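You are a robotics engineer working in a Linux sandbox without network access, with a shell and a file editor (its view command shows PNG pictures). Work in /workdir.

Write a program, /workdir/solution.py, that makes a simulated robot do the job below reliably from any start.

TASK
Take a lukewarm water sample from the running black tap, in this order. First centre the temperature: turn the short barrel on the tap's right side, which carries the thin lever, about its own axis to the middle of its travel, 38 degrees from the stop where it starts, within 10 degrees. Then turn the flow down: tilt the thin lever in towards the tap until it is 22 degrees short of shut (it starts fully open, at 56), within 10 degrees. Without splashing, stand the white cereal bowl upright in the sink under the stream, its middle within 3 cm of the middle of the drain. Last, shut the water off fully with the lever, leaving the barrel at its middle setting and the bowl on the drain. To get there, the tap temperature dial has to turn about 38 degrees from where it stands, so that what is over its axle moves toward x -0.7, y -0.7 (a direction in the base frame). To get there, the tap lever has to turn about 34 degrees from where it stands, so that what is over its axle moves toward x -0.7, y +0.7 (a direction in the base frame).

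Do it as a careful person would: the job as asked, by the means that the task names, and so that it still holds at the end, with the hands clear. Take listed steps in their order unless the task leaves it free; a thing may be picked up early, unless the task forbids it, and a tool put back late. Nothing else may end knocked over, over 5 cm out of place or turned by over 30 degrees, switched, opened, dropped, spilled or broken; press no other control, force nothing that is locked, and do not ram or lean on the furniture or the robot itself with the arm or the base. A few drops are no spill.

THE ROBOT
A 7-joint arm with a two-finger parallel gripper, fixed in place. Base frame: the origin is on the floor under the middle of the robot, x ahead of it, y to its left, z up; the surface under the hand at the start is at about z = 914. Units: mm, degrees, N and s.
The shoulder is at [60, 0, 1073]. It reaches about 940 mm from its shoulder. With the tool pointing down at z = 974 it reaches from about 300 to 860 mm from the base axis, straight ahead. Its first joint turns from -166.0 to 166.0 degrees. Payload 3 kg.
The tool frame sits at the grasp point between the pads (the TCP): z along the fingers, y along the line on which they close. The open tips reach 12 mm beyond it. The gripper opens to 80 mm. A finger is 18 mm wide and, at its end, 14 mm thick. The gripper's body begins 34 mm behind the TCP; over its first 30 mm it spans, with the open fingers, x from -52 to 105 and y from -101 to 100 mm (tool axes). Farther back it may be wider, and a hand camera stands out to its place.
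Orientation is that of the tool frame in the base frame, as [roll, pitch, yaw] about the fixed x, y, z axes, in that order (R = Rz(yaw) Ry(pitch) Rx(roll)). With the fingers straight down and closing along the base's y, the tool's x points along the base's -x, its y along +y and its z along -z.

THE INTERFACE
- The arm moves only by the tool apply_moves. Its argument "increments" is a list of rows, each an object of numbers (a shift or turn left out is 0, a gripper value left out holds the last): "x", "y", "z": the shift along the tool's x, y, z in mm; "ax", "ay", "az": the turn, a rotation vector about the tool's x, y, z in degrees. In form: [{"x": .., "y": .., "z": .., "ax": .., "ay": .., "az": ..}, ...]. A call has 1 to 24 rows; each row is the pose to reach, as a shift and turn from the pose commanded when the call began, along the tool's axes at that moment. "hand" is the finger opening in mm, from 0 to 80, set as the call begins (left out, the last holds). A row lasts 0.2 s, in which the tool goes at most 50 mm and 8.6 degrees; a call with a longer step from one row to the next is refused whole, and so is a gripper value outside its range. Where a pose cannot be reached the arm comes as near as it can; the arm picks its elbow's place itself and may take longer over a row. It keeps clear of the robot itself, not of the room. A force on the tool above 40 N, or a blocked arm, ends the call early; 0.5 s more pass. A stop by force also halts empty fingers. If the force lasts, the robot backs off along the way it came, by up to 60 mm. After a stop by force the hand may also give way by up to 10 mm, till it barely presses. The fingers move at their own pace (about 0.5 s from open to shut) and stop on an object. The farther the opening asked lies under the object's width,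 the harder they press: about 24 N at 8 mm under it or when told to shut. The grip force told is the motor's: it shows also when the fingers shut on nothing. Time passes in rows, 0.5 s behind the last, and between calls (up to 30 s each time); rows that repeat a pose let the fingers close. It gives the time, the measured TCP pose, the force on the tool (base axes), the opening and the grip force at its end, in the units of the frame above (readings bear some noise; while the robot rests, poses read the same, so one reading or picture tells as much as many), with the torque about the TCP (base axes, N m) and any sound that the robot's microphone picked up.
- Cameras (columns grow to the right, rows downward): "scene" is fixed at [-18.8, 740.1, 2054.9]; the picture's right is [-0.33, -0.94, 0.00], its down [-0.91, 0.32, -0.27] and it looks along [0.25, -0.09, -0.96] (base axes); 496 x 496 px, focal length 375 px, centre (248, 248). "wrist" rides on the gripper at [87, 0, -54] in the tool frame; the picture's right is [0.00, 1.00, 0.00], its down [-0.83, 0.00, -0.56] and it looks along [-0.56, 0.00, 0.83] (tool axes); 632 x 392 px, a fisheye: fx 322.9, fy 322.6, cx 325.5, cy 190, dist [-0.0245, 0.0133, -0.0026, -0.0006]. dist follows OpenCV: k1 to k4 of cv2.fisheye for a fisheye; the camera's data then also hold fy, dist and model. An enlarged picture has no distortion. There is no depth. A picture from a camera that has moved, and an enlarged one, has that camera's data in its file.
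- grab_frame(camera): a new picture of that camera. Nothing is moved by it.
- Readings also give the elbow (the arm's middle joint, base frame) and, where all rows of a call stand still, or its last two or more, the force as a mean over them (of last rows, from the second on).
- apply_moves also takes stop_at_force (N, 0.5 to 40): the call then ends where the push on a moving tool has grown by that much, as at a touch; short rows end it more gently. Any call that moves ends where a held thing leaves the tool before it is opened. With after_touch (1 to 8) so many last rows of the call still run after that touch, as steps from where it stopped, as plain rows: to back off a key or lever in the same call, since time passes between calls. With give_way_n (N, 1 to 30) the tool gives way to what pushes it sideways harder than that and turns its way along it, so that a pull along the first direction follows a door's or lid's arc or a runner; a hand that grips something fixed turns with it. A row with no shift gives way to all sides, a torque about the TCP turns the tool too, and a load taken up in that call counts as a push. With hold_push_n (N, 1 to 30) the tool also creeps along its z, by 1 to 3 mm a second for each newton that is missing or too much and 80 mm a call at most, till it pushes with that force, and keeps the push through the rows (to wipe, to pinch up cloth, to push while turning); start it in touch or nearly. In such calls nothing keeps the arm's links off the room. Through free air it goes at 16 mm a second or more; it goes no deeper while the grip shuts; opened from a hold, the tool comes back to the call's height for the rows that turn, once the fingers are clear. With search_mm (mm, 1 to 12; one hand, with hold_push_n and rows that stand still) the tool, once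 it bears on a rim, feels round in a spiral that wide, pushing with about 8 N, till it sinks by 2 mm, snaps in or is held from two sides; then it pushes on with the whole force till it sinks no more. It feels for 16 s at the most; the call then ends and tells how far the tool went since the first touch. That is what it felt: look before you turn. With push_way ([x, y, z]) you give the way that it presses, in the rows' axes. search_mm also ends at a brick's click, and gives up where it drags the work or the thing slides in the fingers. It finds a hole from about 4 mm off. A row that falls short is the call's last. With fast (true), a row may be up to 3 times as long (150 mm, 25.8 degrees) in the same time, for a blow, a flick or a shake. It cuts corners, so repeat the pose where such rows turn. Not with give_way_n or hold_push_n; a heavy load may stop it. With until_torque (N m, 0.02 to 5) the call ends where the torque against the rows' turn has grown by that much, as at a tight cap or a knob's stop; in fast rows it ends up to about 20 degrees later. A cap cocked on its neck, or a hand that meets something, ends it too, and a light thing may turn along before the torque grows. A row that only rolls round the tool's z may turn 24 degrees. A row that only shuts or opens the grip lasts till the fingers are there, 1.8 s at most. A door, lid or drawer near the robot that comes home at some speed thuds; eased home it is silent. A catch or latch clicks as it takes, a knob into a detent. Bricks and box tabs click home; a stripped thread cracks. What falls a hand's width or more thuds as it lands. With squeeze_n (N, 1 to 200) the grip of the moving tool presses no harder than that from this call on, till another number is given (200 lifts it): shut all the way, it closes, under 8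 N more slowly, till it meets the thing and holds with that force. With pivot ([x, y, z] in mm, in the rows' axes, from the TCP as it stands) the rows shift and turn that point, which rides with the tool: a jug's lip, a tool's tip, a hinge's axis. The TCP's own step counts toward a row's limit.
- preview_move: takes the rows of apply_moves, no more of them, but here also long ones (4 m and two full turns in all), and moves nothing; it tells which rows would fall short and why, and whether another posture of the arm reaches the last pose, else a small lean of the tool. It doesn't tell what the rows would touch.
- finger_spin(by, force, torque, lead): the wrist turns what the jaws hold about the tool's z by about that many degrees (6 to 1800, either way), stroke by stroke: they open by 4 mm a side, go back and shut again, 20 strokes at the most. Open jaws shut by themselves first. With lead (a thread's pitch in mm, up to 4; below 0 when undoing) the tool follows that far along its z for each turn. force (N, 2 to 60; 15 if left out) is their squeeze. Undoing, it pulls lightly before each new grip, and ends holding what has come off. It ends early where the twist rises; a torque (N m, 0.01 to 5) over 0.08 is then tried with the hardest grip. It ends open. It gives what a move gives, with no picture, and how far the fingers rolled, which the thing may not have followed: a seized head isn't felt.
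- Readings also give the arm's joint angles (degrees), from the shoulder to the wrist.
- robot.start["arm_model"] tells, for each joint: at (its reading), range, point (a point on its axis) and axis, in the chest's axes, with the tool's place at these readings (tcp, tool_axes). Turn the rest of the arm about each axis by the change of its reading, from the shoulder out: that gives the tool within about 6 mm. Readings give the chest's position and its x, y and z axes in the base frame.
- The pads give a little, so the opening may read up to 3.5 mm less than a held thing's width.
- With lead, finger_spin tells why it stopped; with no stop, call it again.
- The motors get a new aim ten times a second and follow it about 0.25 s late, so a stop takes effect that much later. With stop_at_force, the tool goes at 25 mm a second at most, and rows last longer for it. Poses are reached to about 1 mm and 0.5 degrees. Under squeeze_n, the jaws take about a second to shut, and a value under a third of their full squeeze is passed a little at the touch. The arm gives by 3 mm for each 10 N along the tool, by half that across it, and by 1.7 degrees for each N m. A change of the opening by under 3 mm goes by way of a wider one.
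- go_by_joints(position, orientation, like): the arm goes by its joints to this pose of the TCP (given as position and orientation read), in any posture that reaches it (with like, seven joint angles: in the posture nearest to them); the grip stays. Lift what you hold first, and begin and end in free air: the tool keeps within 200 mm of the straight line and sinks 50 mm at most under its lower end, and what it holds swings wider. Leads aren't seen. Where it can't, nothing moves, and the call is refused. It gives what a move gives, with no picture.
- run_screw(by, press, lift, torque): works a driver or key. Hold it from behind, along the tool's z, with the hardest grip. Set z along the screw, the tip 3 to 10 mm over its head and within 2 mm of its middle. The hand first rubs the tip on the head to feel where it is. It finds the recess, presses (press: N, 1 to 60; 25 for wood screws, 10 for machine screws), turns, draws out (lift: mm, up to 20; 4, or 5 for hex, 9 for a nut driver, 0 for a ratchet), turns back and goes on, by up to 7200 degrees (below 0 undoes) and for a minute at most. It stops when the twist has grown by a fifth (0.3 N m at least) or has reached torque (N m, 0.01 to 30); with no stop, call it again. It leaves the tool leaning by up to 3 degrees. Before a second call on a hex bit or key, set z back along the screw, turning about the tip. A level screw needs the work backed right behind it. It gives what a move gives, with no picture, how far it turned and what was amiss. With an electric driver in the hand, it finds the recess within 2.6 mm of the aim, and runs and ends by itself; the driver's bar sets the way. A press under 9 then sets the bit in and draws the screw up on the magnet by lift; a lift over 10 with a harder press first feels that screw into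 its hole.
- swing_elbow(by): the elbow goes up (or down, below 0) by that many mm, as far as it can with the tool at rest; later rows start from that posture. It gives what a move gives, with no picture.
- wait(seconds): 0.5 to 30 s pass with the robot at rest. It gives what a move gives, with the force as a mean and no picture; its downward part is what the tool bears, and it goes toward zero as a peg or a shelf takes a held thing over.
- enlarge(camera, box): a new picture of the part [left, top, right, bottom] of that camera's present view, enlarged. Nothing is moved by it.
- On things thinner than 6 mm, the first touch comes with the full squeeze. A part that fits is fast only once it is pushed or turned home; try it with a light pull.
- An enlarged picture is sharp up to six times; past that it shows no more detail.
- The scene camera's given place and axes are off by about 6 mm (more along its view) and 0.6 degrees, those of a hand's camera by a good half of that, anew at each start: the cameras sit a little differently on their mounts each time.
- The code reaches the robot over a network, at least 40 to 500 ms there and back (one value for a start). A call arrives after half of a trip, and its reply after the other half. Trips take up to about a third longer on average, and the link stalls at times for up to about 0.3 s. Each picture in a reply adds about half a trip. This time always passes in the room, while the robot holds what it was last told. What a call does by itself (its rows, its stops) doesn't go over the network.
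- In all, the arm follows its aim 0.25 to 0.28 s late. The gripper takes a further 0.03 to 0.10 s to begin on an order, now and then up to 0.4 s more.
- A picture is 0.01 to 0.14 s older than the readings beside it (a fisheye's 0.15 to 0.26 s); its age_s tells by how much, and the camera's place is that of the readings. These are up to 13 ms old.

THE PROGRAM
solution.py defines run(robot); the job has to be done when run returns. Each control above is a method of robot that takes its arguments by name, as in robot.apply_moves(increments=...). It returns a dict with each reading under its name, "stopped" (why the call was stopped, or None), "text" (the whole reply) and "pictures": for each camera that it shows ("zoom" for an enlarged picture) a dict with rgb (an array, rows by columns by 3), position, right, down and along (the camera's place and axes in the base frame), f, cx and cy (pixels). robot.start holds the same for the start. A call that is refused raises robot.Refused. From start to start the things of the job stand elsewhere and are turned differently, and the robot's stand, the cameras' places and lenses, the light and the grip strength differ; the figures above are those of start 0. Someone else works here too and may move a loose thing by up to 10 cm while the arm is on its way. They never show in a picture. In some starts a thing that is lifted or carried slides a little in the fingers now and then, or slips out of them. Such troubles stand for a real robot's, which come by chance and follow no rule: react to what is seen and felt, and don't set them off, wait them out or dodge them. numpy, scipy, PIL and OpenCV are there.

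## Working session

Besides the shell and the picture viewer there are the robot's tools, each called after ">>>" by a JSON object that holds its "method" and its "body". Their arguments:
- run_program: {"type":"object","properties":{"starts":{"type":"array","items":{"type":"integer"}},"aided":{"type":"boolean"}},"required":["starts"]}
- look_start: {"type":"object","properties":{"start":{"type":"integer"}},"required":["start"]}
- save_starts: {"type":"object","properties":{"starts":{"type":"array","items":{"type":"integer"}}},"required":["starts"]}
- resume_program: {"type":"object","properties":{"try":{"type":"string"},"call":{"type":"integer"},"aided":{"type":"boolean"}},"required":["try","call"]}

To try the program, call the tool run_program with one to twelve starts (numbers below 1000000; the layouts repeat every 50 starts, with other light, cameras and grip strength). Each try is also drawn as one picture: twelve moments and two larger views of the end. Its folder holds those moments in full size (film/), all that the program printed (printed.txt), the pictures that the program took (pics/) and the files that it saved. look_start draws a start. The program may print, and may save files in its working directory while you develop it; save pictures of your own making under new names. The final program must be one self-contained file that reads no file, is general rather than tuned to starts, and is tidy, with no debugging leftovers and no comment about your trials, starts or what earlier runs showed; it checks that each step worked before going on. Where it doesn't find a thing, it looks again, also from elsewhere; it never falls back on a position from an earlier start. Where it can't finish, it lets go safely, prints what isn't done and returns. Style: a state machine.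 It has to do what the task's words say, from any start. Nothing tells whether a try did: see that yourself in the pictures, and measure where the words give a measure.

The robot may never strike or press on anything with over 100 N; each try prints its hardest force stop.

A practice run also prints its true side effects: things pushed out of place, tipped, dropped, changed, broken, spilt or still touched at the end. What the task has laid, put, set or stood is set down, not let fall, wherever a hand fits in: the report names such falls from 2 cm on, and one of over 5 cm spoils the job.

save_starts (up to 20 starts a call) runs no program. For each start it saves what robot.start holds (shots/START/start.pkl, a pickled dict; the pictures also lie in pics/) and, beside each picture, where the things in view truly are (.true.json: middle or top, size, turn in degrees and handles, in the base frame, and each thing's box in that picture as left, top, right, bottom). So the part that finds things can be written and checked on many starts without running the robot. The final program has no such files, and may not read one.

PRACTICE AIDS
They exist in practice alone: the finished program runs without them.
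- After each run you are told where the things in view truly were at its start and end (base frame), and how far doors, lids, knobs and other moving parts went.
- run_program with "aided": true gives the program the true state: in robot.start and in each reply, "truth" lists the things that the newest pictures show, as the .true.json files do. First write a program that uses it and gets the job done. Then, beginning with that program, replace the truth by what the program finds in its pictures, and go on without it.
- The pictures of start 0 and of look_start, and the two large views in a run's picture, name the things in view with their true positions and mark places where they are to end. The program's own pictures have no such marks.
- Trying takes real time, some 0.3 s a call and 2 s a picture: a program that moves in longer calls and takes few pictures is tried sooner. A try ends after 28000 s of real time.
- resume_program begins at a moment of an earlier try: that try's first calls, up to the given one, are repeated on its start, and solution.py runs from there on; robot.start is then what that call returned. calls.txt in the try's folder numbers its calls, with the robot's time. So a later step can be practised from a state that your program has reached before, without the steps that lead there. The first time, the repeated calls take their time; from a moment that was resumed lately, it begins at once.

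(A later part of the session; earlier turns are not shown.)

>>> {"method": "run_program", "body": {"starts": [36,37,38,39,40,41,42,43,44,45,46,47]}}

```text
start 36: the program ran to its end; ended at 145 s after 70 calls; force stops 0; side effects: none; picture: runs/030_start36/film.png
truly, at the start (base frame, mm): tap temperature dial middle [948.0, -120.0, 975.0], turned to 0.0 degrees (shut 0.0, open 75.0); tap lever middle [926.0, -142.0, 1003.0], turned to 56.0 degrees (shut 0.0, open 56.0); cereal bowl middle [349.0, -405.0, 948.0], turned 127.0 degrees; sink top [806.0, 113.0, 695.0], turned -135.0 degrees
truly, at the end (base frame, mm): tap temperature dial middle [948.0, -120.0, 975.0], turned to 38.0 degrees (shut 0.0, open 75.0); tap lever middle [927.0, -103.0, 1009.0], turned to 0.0 degrees (shut 0.0, open 56.0); cereal bowl middle [877.0, 39.0, 719.0], turned 125.0 degrees; sink top [806.0, 113.0, 695.0], turned -135.0 degrees; sprayer trigger middle [751.0, -283.0, 1032.0], slid to -0.0 (shut 0.0, open 5.0); side sprayer middle [782.0, -303.0, 999.0], turned -135.0 degrees; hand-written notice middle [1031.0, -142.0, 1157.0], turned -135.0 degrees
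truly, parts that move: tap temperature dial turns from 0 (shut) to 75 (open) degrees: 0 at the start, 0 to 41.3 on the way, 38 at the end; tap lever turns from 0 (shut) to 56 (open) degrees: 56 at the start, -0 to 56 on the way, 0 at the end; sprayer trigger slides from 0 (shut) to 5 (open) mm: -0 at the start, -0 to -0 on the way, -0 at the end; soap pump slides from 0 (shut) to 14 (open) mm: -0 at the start, -0 to -0 on the way, -0 at the end; sash window slides from 0 (shut) to 380 (open) mm: -0 at the start, -0 to -0 on the way, -0 at the end; flip lid turns from 0 (shut) to 125 (open) degrees: 112 at the start, 112 to 112 on the way, 112 at the end
Step: find_sink
Step: measure_tap
Step: centre_dial
The lever is at 55.4 and the barrel at 7.8 degrees.
Step: centre_dial
The lever is at 55.3 and the barrel at 39.8 degrees.
Step: lower_flow
The lever is at 55.5 and the barrel at 39.7 degrees.
Step: lower_flow
The lever is at 22.4 and the barrel at 38.3 degrees.
Step: find_drain
Step: find_bowl
Step: reach_bowl
Step: pick_bowl
Step: carry_bowl
Step: set_bowl
Step: check_bowl
Step: judge_bowl
The bowl is 1 mm off the drain and leans 1 degrees.
Step: shut_off
The lever is at -0.5 and the barrel at 37.4 degrees.
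Done.

start 37: the program ran to its end; ended at 138 s after 75 calls; force stops 0; side effects: none; picture: runs/030_start37/film.png
truly, at the start (base frame, mm): tap temperature dial middle [755.0, 585.0, 975.0], turned to 0.0 degrees (shut 0.0, open 75.0); tap lever middle [755.0, 555.0, 1003.0], turned to 56.0 degrees (shut 0.0, open 56.0); cereal bowl middle [406.0, 92.0, 948.0], turned 4.0 degrees; sink top [490.0, 650.0, 695.0], turned -90.0 degrees
truly, at the end (base frame, mm): tap temperature dial middle [755.0, 585.0, 975.0], turned to 37.3 degrees (shut 0.0, open 75.0); tap lever middle [729.0, 583.0, 1009.0], turned to -0.0 degrees (shut 0.0, open 56.0); cereal bowl middle [593.0, 648.0, 719.0], turned 91.0 degrees; sink top [490.0, 650.0, 695.0], turned -90.0 degrees; sprayer trigger middle [731.0, 331.0, 1032.0], slid to -0.0 (shut 0.0, open 5.0); side sprayer middle [768.0, 339.0, 999.0], turned -90.0 degrees; hand-written notice middle [830.0, 628.0, 1157.0], turned -90.0 degrees; dish soap bottle middle [682.0, 55.0, 992.0], turned -90.0 degrees
truly, parts that move: tap temperature dial turns from 0 (shut) to 75 (open) degrees: 0 at the start, 0 to 38.9 on the way, 37.3 at the end; tap lever turns from 0 (shut) to 56 (open) degrees: 56 at the start, -0 to 56 on the way, -0 at the end; sprayer trigger slides from 0 (shut) to 5 (open) mm: -0 at the start, -0 to -0 on the way, -0 at the end; soap pump slides from 0 (shut) to 14 (open) mm: -0 at the start, -0 to -0 on the way, -0 at the end; sash window slides from 0 (shut) to 380 (open) mm: -0 at the start, -0 to -0 on the way, -0 at the end; flip lid turns from 0 (shut) to 125 (open) degrees: 112 at the start, 112 to 112 on the way, 112 at the end
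Step: find_sink
Step: measure_tap
Step: centre_dial
The lever is at 55.7 and the barrel at 4.8 degrees.
Step: centre_dial
The lever is at 56.2 and the barrel at 38.3 degrees.
Step: lower_flow
The lever is at 56.0 and the barrel at 38.5 degrees.
Step: lower_flow
The lever is at 21.4 and the barrel at 37.1 degrees.
Step: find_drain
Step: find_bowl
Step: reach_bowl
Step: pick_bowl
Step: reach_bowl
Step: pick_bowl
Step: carry_bowl
Step: set_bowl
Step: check_bowl
Step: judge_bowl
The bowl is 1 mm off the drain and leans 2 degrees.
Step: shut_off
The lever is at -0.0 and the barrel at 36.9 degrees.
Done.

start 38: the program ran to its end; ended at 131 s after 71 calls; force stops 0; side effects: none; picture: runs/030_start38/film.png
truly, at the start (base frame, mm): tap temperature dial middle [855.0, 385.0, 975.0], turned to 0.0 degrees (shut 0.0, open 75.0); tap lever middle [855.0, 355.0, 1003.0], turned to 56.0 degrees (shut 0.0, open 56.0); cereal bowl middle [473.0, -63.0, 948.0], turned -12.0 degrees; sink top [590.0, 450.0, 695.0], turned -90.0 degrees
truly, at the end (base frame, mm): tap temperature dial middle [855.0, 385.0, 975.0], turned to 36.9 degrees (shut 0.0, open 75.0); tap lever middle [829.0, 383.0, 1009.0], turned to -0.0 degrees (shut 0.0, open 56.0); cereal bowl middle [692.0, 448.0, 719.0], turned 21.0 degrees; sink top [590.0, 450.0, 695.0], turned -90.0 degrees; sprayer trigger middle [831.0, 131.0, 1032.0], slid to -0.0 (shut 0.0, open 5.0); side sprayer middle [867.0, 139.0, 999.0], turned -90.0 degrees; flip lid middle [798.0, -7.0, 1085.0], turned to 112.0 degrees (shut 0.0, open 125.0); dish soap bottle middle [782.0, -7.0, 992.0], turned -90.0 degrees; hand-written notice middle [930.0, 428.0, 1157.0], turned -90.0 degrees
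truly, parts that move: tap temperature dial turns from 0 (shut) to 75 (open) degrees: 0 at the start, 0 to 37.7 on the way, 36.9 at the end; tap lever turns from 0 (shut) to 56 (open) degrees: 56 at the start, -0 to 56 on the way, -0 at the end; flip lid turns from 0 (shut) to 125 (open) degrees: 112 at the start, 112 to 112 on the way, 112 at the end; sprayer trigger slides from 0 (shut) to 5 (open) mm: -0 at the start, -0 to -0 on the way, -0 at the end; soap pump slides from 0 (shut) to 14 (open) mm: -0 at the start, -0 to -0 on the way, -0 at the end; sash window slides from 0 (shut) to 380 (open) mm: -0 at the start, -0 to -0 on the way, -0 at the end
Step: find_sink
Step: measure_tap
Step: centre_dial
The lever is at 55.8 and the barrel at 1.5 degrees.
Step: centre_dial
The lever is at 56.5 and the barrel at 35.6 degrees.
Step: lower_flow
The lever is at 56.5 and the barrel at 35.6 degrees.
Step: lower_flow
The lever is at 21.2 and the barrel at 37.1 degrees.
Step: find_drain
Step: find_bowl
Step: reach_bowl
Step: pick_bowl
Step: carry_bowl
Step: set_bowl
Step: check_bowl
Step: judge_bowl
The bowl is 0 mm off the drain and leans 1 degrees.
Step: shut_off
The lever is at -0.0 and the barrel at 36.4 degrees.
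Done.

start 39: the program ran to its end; ended at 143 s after 70 calls; force stops 0; side effects: none; picture: runs/030_start39/film.png
truly, at the start (base frame, mm): tap temperature dial middle [332.0, 877.0, 975.0], turned to 0.0 degrees (shut 0.0, open 75.0); tap lever middle [353.0, 856.0, 1003.0], turned to 56.0 degrees (shut 0.0, open 56.0); cereal bowl middle [619.0, 218.0, 948.0], turned -148.0 degrees; sink top [99.0, 735.0, 695.0], turned -45.0 degrees; sprayer trigger middle [495.0, 680.0, 1032.0], slid to -0.0 (shut 0.0, open 5.0); flip lid middle [673.0, 558.0, 1085.0], turned to 112.0 degrees (shut 0.0, open 125.0)
truly, at the end (base frame, mm): tap temperature dial middle [332.0, 877.0, 975.0], turned to 36.4 degrees (shut 0.0, open 75.0); tap lever middle [315.0, 857.0, 1010.0], turned to -0.0 degrees (shut 0.0, open 56.0); cereal bowl middle [173.0, 807.0, 719.0], turned -160.0 degrees; sink top [99.0, 735.0, 695.0], turned -45.0 degrees; sprayer trigger middle [495.0, 680.0, 1032.0], slid to -0.0 (shut 0.0, open 5.0); side sprayer middle [515.0, 712.0, 999.0], turned -45.0 degrees; hand-written notice middle [354.0, 961.0, 1157.0], turned -45.0 degrees; dish soap bottle middle [662.0, 546.0, 992.0], turned -45.0 degrees
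truly, parts that move: tap temperature dial turns from 0 (shut) to 75 (open) degrees: 0 at the start, 0 to 37.8 on the way, 36.4 at the end; tap lever turns from 0 (shut) to 56 (open) degrees: 56 at the start, -0 to 56 on the way, -0 at the end; sprayer trigger slides from 0 (shut) to 5 (open) mm: -0 at the start, -0 to -0 on the way, -0 at the end; flip lid turns from 0 (shut) to 125 (open) degrees: 112 at the start, 112 to 112 on the way, 112 at the end; soap pump slides from 0 (shut) to 14 (open) mm: -0 at the start, -0 to -0 on the way, -0 at the end; sash window slides from 0 (shut) to 380 (open) mm: -0 at the start, -0 to -0 on the way, -0 at the end
Step: find_sink
Step: measure_tap
Step: centre_dial
The lever is at 55.7 and the barrel at 3.1 degrees.
Step: centre_dial
The lever is at 56.4 and the barrel at 36.3 degrees.
Step: lower_flow
The lever is at 56.5 and the barrel at 36.3 degrees.
Step: lower_flow
The lever is at 21.9 and the barrel at 36.0 degrees.
Step: find_drain
Step: find_bowl
Step: reach_bowl
Step: pick_bowl
Step: carry_bowl
Step: set_bowl
Step: check_bowl
Step: judge_bowl
The bowl is 0 mm off the drain and leans 3 degrees.
Step: shut_off
The lever is at -0.1 and the barrel at 35.6 degrees.
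Done.

start 40: the program ran to its end; ended at 141 s after 71 calls; force stops 0; side effects: none; picture: runs/030_start40/film.png
truly, at the start (base frame, mm): tap temperature dial middle [755.0, 535.0, 975.0], turned to 0.0 degrees (shut 0.0, open 75.0); tap lever middle [755.0, 505.0, 1003.0], turned to 56.0 degrees (shut 0.0, open 56.0); cereal bowl middle [464.0, -12.0, 948.0], turned -87.0 degrees; sink top [490.0, 600.0, 695.0], turned -90.0 degrees; flip lid middle [698.0, 21.0, 1085.0], turned to 112.0 degrees (shut 0.0, open 125.0); dish soap bottle middle [682.0, 21.0, 992.0], turned -90.0 degrees; arrow card middle [735.0, 12.0, 1402.0], turned 180.0 degrees; vase middle [779.0, 87.0, 1442.0], turned -94.0 degrees; sprayer trigger middle [731.0, 281.0, 1032.0], slid to -0.0 (shut 0.0, open 5.0); side sprayer middle [767.0, 289.0, 999.0], turned -90.0 degrees
truly, at the end (base frame, mm): tap temperature dial middle [755.0, 535.0, 975.0], turned to 37.2 degrees (shut 0.0, open 75.0); tap lever middle [729.0, 533.0, 1009.0], turned to 0.0 degrees (shut 0.0, open 56.0); cereal bowl middle [592.0, 598.0, 719.0], turned -35.0 degrees; sink top [490.0, 600.0, 695.0], turned -90.0 degrees; sprayer trigger middle [731.0, 281.0, 1032.0], slid to -0.0 (shut 0.0, open 5.0); side sprayer middle [767.0, 289.0, 999.0], turned -90.0 degrees; hand-written notice middle [830.0, 579.0, 1157.0], turned -90.0 degrees; dish soap bottle middle [682.0, 21.0, 992.0], turned -90.0 degrees
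truly, parts that move: tap temperature dial turns from 0 (shut) to 75 (open) degrees: 0 at the start, 0 to 38.4 on the way, 37.2 at the end; tap lever turns from 0 (shut) to 56 (open) degrees: 56 at the start, -0 to 56 on the way, 0 at the end; flip lid turns from 0 (shut) to 125 (open) degrees: 112 at the start, 112 to 112 on the way, 112 at the end; sprayer trigger slides from 0 (shut) to 5 (open) mm: -0 at the start, -0 to -0 on the way, -0 at the end; soap pump slides from 0 (shut) to 14 (open) mm: -0 at the start, -0 to -0 on the way, -0 at the end; sash window slides from 0 (shut) to 380 (open) mm: -0 at the start, -0 to -0 on the way, -0 at the end
Step: find_sink
Step: measure_tap
Step: centre_dial
The lever is at 55.9 and the barrel at 6.8 degrees.
Step: centre_dial
The lever is at 56.0 and the barrel at 38.8 degrees.
Step: lower_flow
The lever is at 56.1 and the barrel at 38.7 degrees.
Step: lower_flow
The lever is at 27.2 and the barrel at 37.4 degrees.
Step: find_drain
Step: find_bowl
Step: reach_bowl
Step: pick_bowl
Step: carry_bowl
Step: set_bowl
Step: check_bowl
Step: judge_bowl
The bowl is 1 mm off the drain and leans 1 degrees.
Step: shut_off
The lever is at 0.1 and the barrel at 37.0 degrees.
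Done.

start 41: the program ran to its end; ended at 173 s after 71 calls; force stops 0; side effects: none; picture: runs/030_start41/film.png
truly, at the start (base frame, mm): tap temperature dial middle [755.0, 535.0, 975.0], turned to 0.0 degrees (shut 0.0, open 75.0); tap lever middle [755.0, 505.0, 1003.0], turned to 56.0 degrees (shut 0.0, open 56.0); cereal bowl middle [580.0, 37.0, 948.0], turned -78.0 degrees; sink top [490.0, 600.0, 695.0], turned -90.0 degrees; flip lid middle [799.0, 68.0, 1085.0], turned to 112.0 degrees (shut 0.0, open 125.0); dish soap bottle middle [783.0, 68.0, 992.0], turned -90.0 degrees; sprayer trigger middle [731.0, 281.0, 1032.0], slid to -0.0 (shut 0.0, open 5.0)
truly, at the end (base frame, mm): tap temperature dial middle [755.0, 535.0, 975.0], turned to 35.8 degrees (shut 0.0, open 75.0); tap lever middle [730.0, 533.0, 1010.0], turned to -0.0 degrees (shut 0.0, open 56.0); cereal bowl middle [592.0, 597.0, 719.0], turned -74.0 degrees; sink top [490.0, 600.0, 695.0], turned -90.0 degrees; sprayer trigger middle [731.0, 281.0, 1032.0], slid to -0.0 (shut 0.0, open 5.0); side sprayer middle [767.0, 289.0, 999.0], turned -90.0 degrees; hand-written notice middle [830.0, 579.0, 1157.0], turned -90.0 degrees; dish soap bottle middle [783.0, 68.0, 992.0], turned -90.0 degrees; flip lid middle [799.0, 68.0, 1085.0], turned to 112.0 degrees (shut 0.0, open 125.0)
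truly, parts that move: tap temperature dial turns from 0 (shut) to 75 (open) degrees: 0 at the start, 0 to 37.9 on the way, 35.8 at the end; tap lever turns from 0 (shut) to 56 (open) degrees: 56 at the start, -0 to 56 on the way, -0 at the end; flip lid turns from 0 (shut) to 125 (open) degrees: 112 at the start, 112 to 112 on the way, 112 at the end; sprayer trigger slides from 0 (shut) to 5 (open) mm: -0 at the start, -0 to -0 on the way, -0 at the end; soap pump slides from 0 (shut) to 14 (open) mm: -0 at the start, -0 to -0 on the way, -0 at the end; sash window slides from 0 (shut) to 380 (open) mm: -0 at the start, -0 to -0 on the way, -0 at the end
Step: find_sink
Step: measure_tap
Step: centre_dial
The lever is at 55.9 and the barrel at 2.0 degrees.
Step: centre_dial
The lever is at 56.2 and the barrel at 37.6 degrees.
Step: lower_flow
The lever is at 56.2 and the barrel at 37.6 degrees.
Step: lower_flow
The lever is at 24.0 and the barrel at 37.0 degrees.
Step: find_drain
Step: find_bowl
Step: reach_bowl
Step: pick_bowl
Step: carry_bowl
Step: set_bowl
Step: check_bowl
Step: judge_bowl
The bowl is 1 mm off the drain and leans 2 degrees.
Step: shut_off
The lever is at 0.1 and the barrel at 35.6 degrees.
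Done.

start 42: the program ran to its end; ended at 148 s after 71 calls; force stops 0; side effects: none; picture: runs/030_start42/film.png
truly, at the start (base frame, mm): tap temperature dial middle [855.0, 385.0, 975.0], turned to 0.0 degrees (shut 0.0, open 75.0); tap lever middle [855.0, 355.0, 1003.0], turned to 56.0 degrees (shut 0.0, open 56.0); cereal bowl middle [424.0, -68.0, 948.0], turned 4.0 degrees; sink top [590.0, 450.0, 695.0], turned -90.0 degrees; flip lid middle [798.0, -189.0, 1085.0], turned to 112.0 degrees (shut 0.0, open 125.0); dish soap bottle middle [782.0, -189.0, 992.0], turned -90.0 degrees; sprayer trigger middle [831.0, 131.0, 1032.0], slid to -0.0 (shut 0.0, open 5.0)
truly, at the end (base frame, mm): tap temperature dial middle [855.0, 385.0, 975.0], turned to 38.2 degrees (shut 0.0, open 75.0); tap lever middle [829.0, 383.0, 1009.0], turned to 0.0 degrees (shut 0.0, open 56.0); cereal bowl middle [693.0, 447.0, 719.0], turned 56.0 degrees; sink top [590.0, 450.0, 695.0], turned -90.0 degrees; sprayer trigger middle [831.0, 131.0, 1032.0], slid to -0.0 (shut 0.0, open 5.0); side sprayer middle [867.0, 139.0, 999.0], turned -90.0 degrees; hand-written notice middle [930.0, 428.0, 1157.0], turned -90.0 degrees
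truly, parts that move: tap temperature dial turns from 0 (shut) to 75 (open) degrees: 0 at the start, 0 to 39.8 on the way, 38.2 at the end; tap lever turns from 0 (shut) to 56 (open) degrees: 56 at the start, 0 to 56 on the way, 0 at the end; flip lid turns from 0 (shut) to 125 (open) degrees: 112 at the start, 112 to 112 on the way, 112 at the end; sprayer trigger slides from 0 (shut) to 5 (open) mm: -0 at the start, -0 to -0 on the way, -0 at the end; soap pump slides from 0 (shut) to 14 (open) mm: -0 at the start, -0 to -0 on the way, -0 at the end; sash window slides from 0 (shut) to 380 (open) mm: -0 at the start, -0 to -0 on the way, -0 at the end
Step: find_sink
Step: measure_tap
Step: centre_dial
The lever is at 55.6 and the barrel at 1.7 degrees.
Step: centre_dial
The lever is at 56.6 and the barrel at 38.4 degrees.
Step: lower_flow
The lever is at 56.7 and the barrel at 38.3 degrees.
Step: lower_flow
The lever is at 21.7 and the barrel at 37.8 degrees.
Step: find_drain
Step: find_bowl
Step: reach_bowl
Step: pick_bowl
Step: carry_bowl
Step: set_bowl
Step: check_bowl
Step: judge_bowl
The bowl is 1 mm off the drain and leans 3 degrees.
Step: shut_off
The lever is at 0.2 and the barrel at 37.8 degrees.
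Done.

start 43: the program ran to its end; ended at 144 s after 71 calls; force stops 0; side effects: none; picture: runs/030_start43/film.png
truly, at the start (base frame, mm): tap temperature dial middle [755.0, 585.0, 975.0], turned to 0.0 degrees (shut 0.0, open 75.0); tap lever middle [755.0, 555.0, 1003.0], turned to 56.0 degrees (shut 0.0, open 56.0); cereal bowl middle [305.0, 109.0, 948.0], turned -169.0 degrees; sink top [490.0, 650.0, 695.0], turned -90.0 degrees
truly, at the end (base frame, mm): tap temperature dial middle [755.0, 585.0, 975.0], turned to 38.2 degrees (shut 0.0, open 75.0); tap lever middle [728.0, 583.0, 1009.0], turned to 0.0 degrees (shut 0.0, open 56.0); cereal bowl middle [592.0, 648.0, 719.0], turned -86.0 degrees; sink top [490.0, 650.0, 695.0], turned -90.0 degrees; sprayer trigger middle [731.0, 331.0, 1032.0], slid to -0.0 (shut 0.0, open 5.0); side sprayer middle [767.0, 339.0, 999.0], turned -90.0 degrees; dish soap bottle middle [561.0, 118.0, 992.0], turned -90.0 degrees; hand-written notice middle [830.0, 629.0, 1157.0], turned -90.0 degrees
truly, parts that move: tap temperature dial turns from 0 (shut) to 75 (open) degrees: 0 at the start, 0 to 42.4 on the way, 38.2 at the end; tap lever turns from 0 (shut) to 56 (open) degrees: 56 at the start, -0 to 56 on the way, 0 at the end; flip lid turns from 0 (shut) to 125 (open) degrees: 112 at the start, 112 to 112 on the way, 112 at the end; sprayer trigger slides from 0 (shut) to 5 (open) mm: -0 at the start, -0 to -0 on the way, -0 at the end; soap pump slides from 0 (shut) to 14 (open) mm: -0 at the start, -0 to -0 on the way, -0 at the end; sash window slides from 0 (shut) to 380 (open) mm: -0 at the start, -0 to -0 on the way, -0 at the end
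Step: find_sink
Step: measure_tap
Step: centre_dial
The lever is at 55.5 and the barrel at 6.1 degrees.
Step: centre_dial
The lever is at 55.7 and the barrel at 40.0 degrees.
Step: lower_flow
The lever is at 55.8 and the barrel at 40.1 degrees.
Step: lower_flow
The lever is at 21.8 and the barrel at 39.0 degrees.
Step: find_drain
Step: find_bowl
Step: reach_bowl
Step: pick_bowl
Step: carry_bowl
Step: set_bowl
Step: check_bowl
Step: judge_bowl
The bowl is 2 mm off the drain and leans 3 degrees.
Step: shut_off
The lever is at -0.3 and the barrel at 37.6 degrees.
Done.

start 44: the program ran to its end; ended at 139 s after 73 calls; force stops 0; side effects: none; picture: runs/030_start44/film.png
truly, at the start (base frame, mm): tap temperature dial middle [402.0, 807.0, 975.0], turned to 0.0 degrees (shut 0.0, open 75.0); tap lever middle [424.0, 785.0, 1003.0], turned to 56.0 degrees (shut 0.0, open 56.0); cereal bowl middle [645.0, 202.0, 948.0], turned 137.0 degrees; sink top [169.0, 665.0, 695.0], turned -45.0 degrees; sprayer trigger middle [565.0, 610.0, 1032.0], slid to -0.0 (shut 0.0, open 5.0); side sprayer middle [586.0, 641.0, 999.0], turned -45.0 degrees; hand-written notice middle [425.0, 890.0, 1157.0], turned -45.0 degrees
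truly, at the end (base frame, mm): tap temperature dial middle [402.0, 807.0, 975.0], turned to 36.9 degrees (shut 0.0, open 75.0); tap lever middle [386.0, 787.0, 1009.0], turned to 0.0 degrees (shut 0.0, open 56.0); cereal bowl middle [243.0, 735.0, 719.0], turned 118.0 degrees; sink top [169.0, 665.0, 695.0], turned -45.0 degrees; sprayer trigger middle [565.0, 610.0, 1032.0], slid to -0.0 (shut 0.0, open 5.0); side sprayer middle [586.0, 641.0, 999.0], turned -45.0 degrees; hand-written notice middle [425.0, 890.0, 1157.0], turned -45.0 degrees; dish soap bottle middle [720.0, 386.0, 992.0], turned -45.0 degrees
truly, parts that move: tap temperature dial turns from 0 (shut) to 75 (open) degrees: 0 at the start, 0 to 38.6 on the way, 36.9 at the end; tap lever turns from 0 (shut) to 56 (open) degrees: 56 at the start, -0 to 56 on the way, 0 at the end; sprayer trigger slides from 0 (shut) to 5 (open) mm: -0 at the start, -0 to -0 on the way, -0 at the end; soap pump slides from 0 (shut) to 14 (open) mm: -0 at the start, -0 to -0 on the way, -0 at the end; sash window slides from 0 (shut) to 380 (open) mm: -0 at the start, -0 to -0 on the way, -0 at the end; flip lid turns from 0 (shut) to 125 (open) degrees: 112 at the start, 112 to 112 on the way, 112 at the end
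Step: find_sink
Step: measure_tap
Step: centre_dial
The lever is at 55.5 and the barrel at 2.7 degrees.
Step: centre_dial
The lever is at 55.9 and the barrel at 37.7 degrees.
Step: lower_flow
The lever is at 56.0 and the barrel at 38.0 degrees.
Step: lower_flow
The lever is at 20.4 and the barrel at 37.9 degrees.
Step: find_drain
Step: find_bowl
Step: reach_bowl
Step: pick_bowl
Step: carry_bowl
Step: set_bowl
Step: check_bowl
Step: judge_bowl
The bowl is 0 mm off the drain and leans 1 degrees.
Step: shut_off
The lever is at -0.2 and the barrel at 36.2 degrees.
Done.

start 45: the program ran to its end; ended at 160 s after 76 calls; force stops 0; side effects: none; picture: runs/030_start45/film.png
truly, at the start (base frame, mm): tap temperature dial middle [473.0, 736.0, 975.0], turned to 0.0 degrees (shut 0.0, open 75.0); tap lever middle [495.0, 714.0, 1003.0], turned to 56.0 degrees (shut 0.0, open 56.0); cereal bowl middle [658.0, 161.0, 948.0], turned 57.0 degrees; sink top [240.0, 594.0, 695.0], turned -45.0 degrees
truly, at the end (base frame, mm): tap temperature dial middle [473.0, 736.0, 975.0], turned to 37.1 degrees (shut 0.0, open 75.0); tap lever middle [457.0, 716.0, 1009.0], turned to -0.0 degrees (shut 0.0, open 56.0); cereal bowl middle [314.0, 665.0, 719.0], turned 32.0 degrees; sink top [240.0, 594.0, 695.0], turned -45.0 degrees; sprayer trigger middle [636.0, 539.0, 1032.0], slid to -0.0 (shut 0.0, open 5.0); side sprayer middle [656.0, 570.0, 999.0], turned -45.0 degrees; hand-written notice middle [495.0, 819.0, 1157.0], turned -45.0 degrees; dish soap bottle middle [793.0, 394.0, 992.0], turned -45.0 degrees; flip lid middle [804.0, 406.0, 1085.0], turned to 112.0 degrees (shut 0.0, open 125.0)
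truly, parts that move: tap temperature dial turns from 0 (shut) to 75 (open) degrees: 0 at the start, 0 to 38.2 on the way, 37.1 at the end; tap lever turns from 0 (shut) to 56 (open) degrees: 56 at the start, -0 to 56 on the way, -0 at the end; sprayer trigger slides from 0 (shut) to 5 (open) mm: -0 at the start, -0 to -0 on the way, -0 at the end; soap pump slides from 0 (shut) to 14 (open) mm: -0 at the start, -0 to -0 on the way, -0 at the end; flip lid turns from 0 (shut) to 125 (open) degrees: 112 at the start, 112 to 112 on the way, 112 at the end; sash window slides from 0 (shut) to 380 (open) mm: -0 at the start, -0 to -0 on the way, -0 at the end
Step: find_sink
Step: measure_tap
Step: centre_dial
The lever is at 56.1 and the barrel at 1.2 degrees.
Step: centre_dial
The lever is at 56.8 and the barrel at 35.6 degrees.
Step: lower_flow
The lever is at 56.9 and the barrel at 35.5 degrees.
Step: lower_flow
The lever is at 25.8 and the barrel at 37.9 degrees.
Step: find_drain
Step: find_bowl
Step: reach_bowl
Step: pick_bowl
Step: carry_bowl
Step: set_bowl
Step: check_bowl
Step: judge_bowl
The bowl is 1 mm off the drain and leans 1 degrees.
Step: shut_off
The lever is at 0.3 and the barrel at 36.7 degrees.
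Done.

start 46: the program ran to its end; ended at 149 s after 75 calls; force stops 0; side effects: none; picture: runs/030_start46/film.png
truly, at the start (base frame, mm): tap temperature dial middle [474.0, 736.0, 975.0], turned to 0.0 degrees (shut 0.0, open 75.0); tap lever middle [495.0, 714.0, 1003.0], turned to 56.0 degrees (shut 0.0, open 56.0); cereal bowl middle [744.0, 221.0, 948.0], turned 136.0 degrees; sink top [240.0, 594.0, 695.0], turned -45.0 degrees; sprayer trigger middle [636.0, 539.0, 1032.0], slid to -0.0 (shut 0.0, open 5.0); side sprayer middle [657.0, 570.0, 999.0], turned -45.0 degrees; flip lid middle [826.0, 427.0, 1085.0], turned to 112.0 degrees (shut 0.0, open 125.0); vase middle [808.0, 436.0, 1442.0], turned -49.0 degrees
truly, at the end (base frame, mm): tap temperature dial middle [474.0, 736.0, 975.0], turned to 37.6 degrees (shut 0.0, open 75.0); tap lever middle [457.0, 715.0, 1009.0], turned to -0.0 degrees (shut 0.0, open 56.0); cereal bowl middle [314.0, 665.0, 719.0], turned 111.0 degrees; sink top [240.0, 594.0, 695.0], turned -45.0 degrees; sprayer trigger middle [636.0, 539.0, 1032.0], slid to -0.0 (shut 0.0, open 5.0); side sprayer middle [657.0, 570.0, 999.0], turned -45.0 degrees; hand-written notice middle [496.0, 819.0, 1157.0], turned -45.0 degrees; dish soap bottle middle [815.0, 416.0, 992.0], turned -45.0 degrees; flip lid middle [826.0, 427.0, 1085.0], turned to 112.0 degrees (shut 0.0, open 125.0)
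truly, parts that move: tap temperature dial turns from 0 (shut) to 75 (open) degrees: 0 at the start, 0 to 38.5 on the way, 37.6 at the end; tap lever turns from 0 (shut) to 56 (open) degrees: 56 at the start, 0 to 56 on the way, -0 at the end; sprayer trigger slides from 0 (shut) to 5 (open) mm: -0 at the start, -0 to -0 on the way, -0 at the end; flip lid turns from 0 (shut) to 125 (open) degrees: 112 at the start, 112 to 112 on the way, 112 at the end; soap pump slides from 0 (shut) to 14 (open) mm: -0 at the start, -0 to -0 on the way, -0 at the end; sash window slides from 0 (shut) to 380 (open) mm: -0 at the start, -0 to -0 on the way, -0 at the end
Step: find_sink
Step: measure_tap
Step: centre_dial
The lever is at 55.6 and the barrel at 5.9 degrees.
Step: centre_dial
The lever is at 55.9 and the barrel at 38.0 degrees.
Step: lower_flow
The lever is at 55.8 and the barrel at 38.2 degrees.
Step: lower_flow
The lever is at 26.2 and the barrel at 37.9 degrees.
Step: find_drain
Step: find_bowl
Step: reach_bowl
Step: pick_bowl
Step: carry_bowl
Step: set_bowl
Step: check_bowl
Step: judge_bowl
The bowl is 1 mm off the drain and leans 1 degrees.
Step: shut_off
The lever is at -0.2 and the barrel at 37.3 degrees.
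Done.

start 47: the program ran to its end; ended at 150 s after 72 calls; force stops 0; side effects: none; picture: runs/030_start47/film.png
truly, at the start (base frame, mm): tap temperature dial middle [403.0, 806.0, 975.0], turned to 0.0 degrees (shut 0.0, open 75.0); tap lever middle [424.0, 785.0, 1003.0], turned to 56.0 degrees (shut 0.0, open 56.0); cereal bowl middle [416.0, 105.0, 948.0], turned -45.0 degrees; sink top [170.0, 665.0, 695.0], turned -45.0 degrees; dish soap bottle middle [596.0, 339.0, 992.0], turned -45.0 degrees
truly, at the end (base frame, mm): tap temperature dial middle [403.0, 806.0, 975.0], turned to 38.0 degrees (shut 0.0, open 75.0); tap lever middle [386.0, 786.0, 1009.0], turned to 0.0 degrees (shut 0.0, open 56.0); cereal bowl middle [244.0, 736.0, 719.0], turned 23.0 degrees; sink top [170.0, 665.0, 695.0], turned -45.0 degrees; sprayer trigger middle [566.0, 610.0, 1032.0], slid to -0.0 (shut 0.0, open 5.0); side sprayer middle [586.0, 641.0, 999.0], turned -45.0 degrees; dish soap bottle middle [596.0, 339.0, 992.0], turned -45.0 degrees; hand-written notice middle [425.0, 890.0, 1157.0], turned -45.0 degrees
truly, parts that move: tap temperature dial turns from 0 (shut) to 75 (open) degrees: 0 at the start, 0 to 39.5 on the way, 38 at the end; tap lever turns from 0 (shut) to 56 (open) degrees: 56 at the start, -0 to 56 on the way, 0 at the end; flip lid turns from 0 (shut) to 125 (open) degrees: 112 at the start, 112 to 112 on the way, 112 at the end; sprayer trigger slides from 0 (shut) to 5 (open) mm: -0 at the start, -0 to -0 on the way, -0 at the end; soap pump slides from 0 (shut) to 14 (open) mm: -0 at the start, -0 to -0 on the way, -0 at the end; sash window slides from 0 (shut) to 380 (open) mm: -0 at the start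, -0 to -0 on the way, -0 at the end; dishwasher power button slides from 0 (shut) to 3 (open) mm: -0 at the start, -0 to -0 on the way, -0 at the end
Step: find_sink
Step: measure_tap
Step: centre_dial
The lever is at 55.6 and the barrel at 0.7 degrees.
Step: centre_dial
The lever is at 56.6 and the barrel at 37.9 degrees.
Step: lower_flow
The lever is at 56.5 and the barrel at 38.4 degrees.
Step: lower_flow
The lever is at 21.7 and the barrel at 38.5 degrees.
Step: find_drain
Step: find_bowl
Step: reach_bowl
Step: pick_bowl
Step: carry_bowl
Step: set_bowl
Step: check_bowl
Step: judge_bowl
The bowl is 1 mm off the drain and leans 2 degrees.
Step: shut_off
The lever is at 0.1 and the barrel at 37.8 degrees.
Done.
```

>>> {"method": "run_program", "body": {"starts": [48,49]}}

```text
start 48: the program ran to its end; ended at 141 s after 70 calls; force stops 0; side effects: none; picture: runs/031_start48/film.png
truly, at the start (base frame, mm): tap temperature dial middle [755.0, 535.0, 975.0], turned to 0.0 degrees (shut 0.0, open 75.0); tap lever middle [755.0, 505.0, 1003.0], turned to 56.0 degrees (shut 0.0, open 56.0); cereal bowl middle [436.0, 94.0, 948.0], turned 170.0 degrees; sink top [490.0, 600.0, 695.0], turned -90.0 degrees; flip lid middle [605.0, 68.0, 1085.0], turned to 112.0 degrees (shut 0.0, open 125.0); dish soap bottle middle [589.0, 68.0, 992.0], turned -90.0 degrees; sprayer trigger middle [731.0, 281.0, 1032.0], slid to -0.0 (shut 0.0, open 5.0); side sprayer middle [768.0, 289.0, 999.0], turned -90.0 degrees
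truly, at the end (base frame, mm): tap temperature dial middle [755.0, 535.0, 975.0], turned to 36.6 degrees (shut 0.0, open 75.0); tap lever middle [729.0, 533.0, 1010.0], turned to 0.0 degrees (shut 0.0, open 56.0); cereal bowl middle [593.0, 598.0, 719.0], turned -151.0 degrees; sink top [490.0, 600.0, 695.0], turned -90.0 degrees; sprayer trigger middle [731.0, 281.0, 1032.0], slid to -0.0 (shut 0.0, open 5.0); side sprayer middle [768.0, 289.0, 999.0], turned -90.0 degrees; flip lid middle [605.0, 68.0, 1085.0], turned to 112.0 degrees (shut 0.0, open 125.0); dish soap bottle middle [589.0, 68.0, 992.0], turned -90.0 degrees; hand-written notice middle [830.0, 578.0, 1157.0], turned -90.0 degrees
truly, parts that move: tap temperature dial turns from 0 (shut) to 75 (open) degrees: 0 at the start, 0 to 38.2 on the way, 36.6 at the end; tap lever turns from 0 (shut) to 56 (open) degrees: 56 at the start, 0 to 56 on the way, 0 at the end; flip lid turns from 0 (shut) to 125 (open) degrees: 112 at the start, 112 to 112 on the way, 112 at the end; sprayer trigger slides from 0 (shut) to 5 (open) mm: -0 at the start, -0 to -0 on the way, -0 at the end; soap pump slides from 0 (shut) to 14 (open) mm: -0 at the start, -0 to -0 on the way, -0 at the end; sash window slides from 0 (shut) to 380 (open) mm: -0 at the start, -0 to -0 on the way, -0 at the end
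Step: find_sink
Step: measure_tap
Step: centre_dial
The lever is at 56.0 and the barrel at 7.3 degrees.
Step: centre_dial
The lever is at 56.1 and the barrel at 38.7 degrees.
Step: lower_flow
The lever is at 56.0 and the barrel at 38.8 degrees.
Step: lower_flow
The lever is at 19.8 and the barrel at 37.4 degrees.
Step: find_drain
Step: find_bowl
Step: reach_bowl
Step: pick_bowl
Step: carry_bowl
Step: set_bowl
Step: check_bowl
Step: judge_bowl
The bowl is 0 mm off the drain and leans 3 degrees.
Step: shut_off
The lever is at 0.2 and the barrel at 36.7 degrees.
Done.

start 49: the program ran to its end; ended at 254 s after 119 calls; force stops 0; side effects: none; picture: runs/031_start49/film.png
truly, at the start (base frame, mm): tap temperature dial middle [585.0, -705.0, 975.0], turned to 0.0 degrees (shut 0.0, open 75.0); tap lever middle [555.0, -705.0, 1003.0], turned to 56.0 degrees (shut 0.0, open 56.0); cereal bowl middle [95.0, -242.0, 948.0], turned 8.0 degrees; sink top [650.0, -440.0, 695.0], turned -180.0 degrees; arrow card middle [62.0, -685.0, 1402.0], turned 90.0 degrees; flip lid middle [118.0, -752.0, 1085.0], turned to 112.0 degrees (shut 0.0, open 125.0); vase middle [137.0, -729.0, 1442.0], turned 176.0 degrees; dish soap bottle middle [118.0, -736.0, 992.0], turned -180.0 degrees; sprayer trigger middle [331.0, -681.0, 1032.0], slid to -0.0 (shut 0.0, open 5.0)
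truly, at the end (base frame, mm): tap temperature dial middle [585.0, -705.0, 975.0], turned to 36.9 degrees (shut 0.0, open 75.0); tap lever middle [583.0, -679.0, 1009.0], turned to -0.0 degrees (shut 0.0, open 56.0); cereal bowl middle [95.0, -242.0, 948.0], turned 8.0 degrees; sink top [650.0, -440.0, 695.0], turned -180.0 degrees; sprayer trigger middle [331.0, -681.0, 1032.0], slid to -0.0 (shut 0.0, open 5.0); side sprayer middle [339.0, -717.0, 999.0], turned 180.0 degrees; hand-written notice middle [629.0, -780.0, 1157.0], turned -180.0 degrees; dish soap bottle middle [118.0, -736.0, 992.0], turned -180.0 degrees; flip lid middle [118.0, -752.0, 1085.0], turned to 112.0 degrees (shut 0.0, open 125.0)
truly, parts that move: tap temperature dial turns from 0 (shut) to 75 (open) degrees: 0 at the start, 0 to 38.1 on the way, 36.9 at the end; tap lever turns from 0 (shut) to 56 (open) degrees: 56 at the start, -0 to 56 on the way, -0 at the end; flip lid turns from 0 (shut) to 125 (open) degrees: 112 at the start, 112 to 112 on the way, 112 at the end; sprayer trigger slides from 0 (shut) to 5 (open) mm: -0 at the start, -0 to -0 on the way, -0 at the end; soap pump slides from 0 (shut) to 14 (open) mm: -0 at the start, -0 to -0 on the way, -0 at the end; sash window slides from 0 (shut) to 380 (open) mm: -0 at the start, -0 to -0 on the way, -0 at the end
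Step: find_sink
Step: measure_tap
Step: centre_dial
The lever is at 56.0 and the barrel at 5.5 degrees.
Step: centre_dial
The lever is at 56.3 and the barrel at 37.8 degrees.
Step: lower_flow
The lever is at 56.1 and the barrel at 38.1 degrees.
Step: lower_flow
The lever is at 19.4 and the barrel at 37.7 degrees.
Step: find_drain
Step: find_bowl
Trouble: the bowl isn't in sight
Step: find_bowl
Trouble: the bowl isn't in sight
Step: find_bowl
Trouble: the bowl isn't in sight
Step: find_bowl
Trouble: the bowl isn't in sight
Step: find_bowl
Trouble: the bowl isn't in sight
Step: find_bowl
Trouble: the bowl isn't in sight
Step: give_up
Step: shut_off
The lever is at 0.1 and the barrel at 36.9 degrees.
Not done: stand the bowl on the drain
```

```bash
cd /workdir; python3 - <<'E'
import numpy as np,cv2,glob
T={36:((877,39),(806,113),-135),37:((593,648),(490,650),-90),38:((692,448),(590,450),-90),39:((173,807),(99,735),-45),40:((592,598),(490,600),-90),41:((592,597),(490,600),-90),42:((693,447),(590,450),-90),43:((592,648),(490,650),-90),44:((243,735),(169,665),-45),45:((314,665),(240,594),-45),46:((314,665),(240,594),-45),47:((244,736),(170,665),-45)}
for k,(b,s,y) in T.items():
    a=np.radians(y+90); g=np.array(s)+100*np.array([np.cos(a),np.sin(a)]); print(k,round(float(np.linalg.norm(b-g)),1),end='; ')
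ims=[]
for k in range(36,50):
    f=glob.glob(f'runs/03[01]_start{k}/film.png')
    if f:
        im=cv2.resize(cv2.imread(f[0])[600:1000,640:1280],(400,250),interpolation=cv2.INTER_AREA); cv2.putText(im,str(k),(8,30),0,1,(255,255,255),2); ims.append(im)
while len(ims)%4: ims.append(ims[0]*0)
cv2.imwrite('dev/a.jpg',np.vstack([np.hstack(ims[k:k+4]) for k in range(0,len(ims),4)]))
p=sorted(glob.glob('runs/030_start37/pics/*.png')); print([x.split('/')[-1] for x in p])
ims=[cv2.resize(cv2.imread(x),(474,294)) for x in p[-9:-3]]
cv2.imwrite('dev/b.jpg',np.vstack([np.hstack(ims[:3]),np.hstack(ims[3:])]))
E
cmp solution.py dev/final_v1.py && echo same
```

```text
36 3.3; 37 3.6; 38 2.8; 39 3.5; 40 2.8; 41 3.6; 42 4.2; 43 2.8; 44 3.4; 45 3.3; 46 3.3; 47 3.3; ['000_scene.png', '000_wrist.png', '001_scene.png', '005_wrist.png', '006_wrist.png', '008_wrist.png', '011_wrist.png', '013_wrist.png', '027_wrist.png', '029_wrist.png', '042_wrist.png', '045_wrist.png', '046_scene.png', '050_wrist.png', '052_wrist.png', '054_wrist.png', '057_wrist.png', '063_wrist.png', '067_wrist.png', '078_wrist.png', '093_wrist.png']
same
```

```bash
cd /workdir; ls runs/031_start49/pics/*.png | xargs -n1 basename | tr '\n' ' '; python3 - <<'E'
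import numpy as np,cv2,glob
p=sorted(glob.glob('runs/031_start49/pics/*.png'))
k=[i for i,x in enumerate(p) if 'scene' in x]
sel=[p[0],p[k[2]],p[k[3]]]
a=np.hstack([cv2.resize(cv2.imread(x),(474,474)) for x in sel])
b=np.hstack([cv2.resize(cv2.imread(x),(474,294)) for x in p[k[2]+1:k[2]+4]])
cv2.imwrite('dev/c.jpg',np.vstack([a,b])); print(sel,p[k[2]+1:k[2]+4])
E
```

```text
000_scene.png 000_wrist.png 001_scene.png 006_wrist.png 007_wrist.png 010_wrist.png 012_wrist.png 015_wrist.png 028_wrist.png 031_wrist.png 044_wrist.png 047_wrist.png 049_scene.png 053_wrist.png 057_wrist.png 061_wrist.png 064_scene.png 067_wrist.png 072_wrist.png 076_wrist.png 082_wrist.png 086_wrist.png 089_wrist.png 093_scene.png 096_wrist.png 100_wrist.png 104_wrist.png 107_scene.png 110_wrist.png 114_wrist.png 118_wrist.png 123_wrist.png 127_wrist.png 130_wrist.png 147_wrist.png ['runs/031_start49/pics/000_scene.png', 'runs/031_start49/pics/049_scene.png', 'runs/031_start49/pics/064_scene.png'] ['runs/031_start49/pics/053_wrist.png', 'runs/031_start49/pics/057_wrist.png', 'runs/031_start49/pics/061_wrist.png']
```

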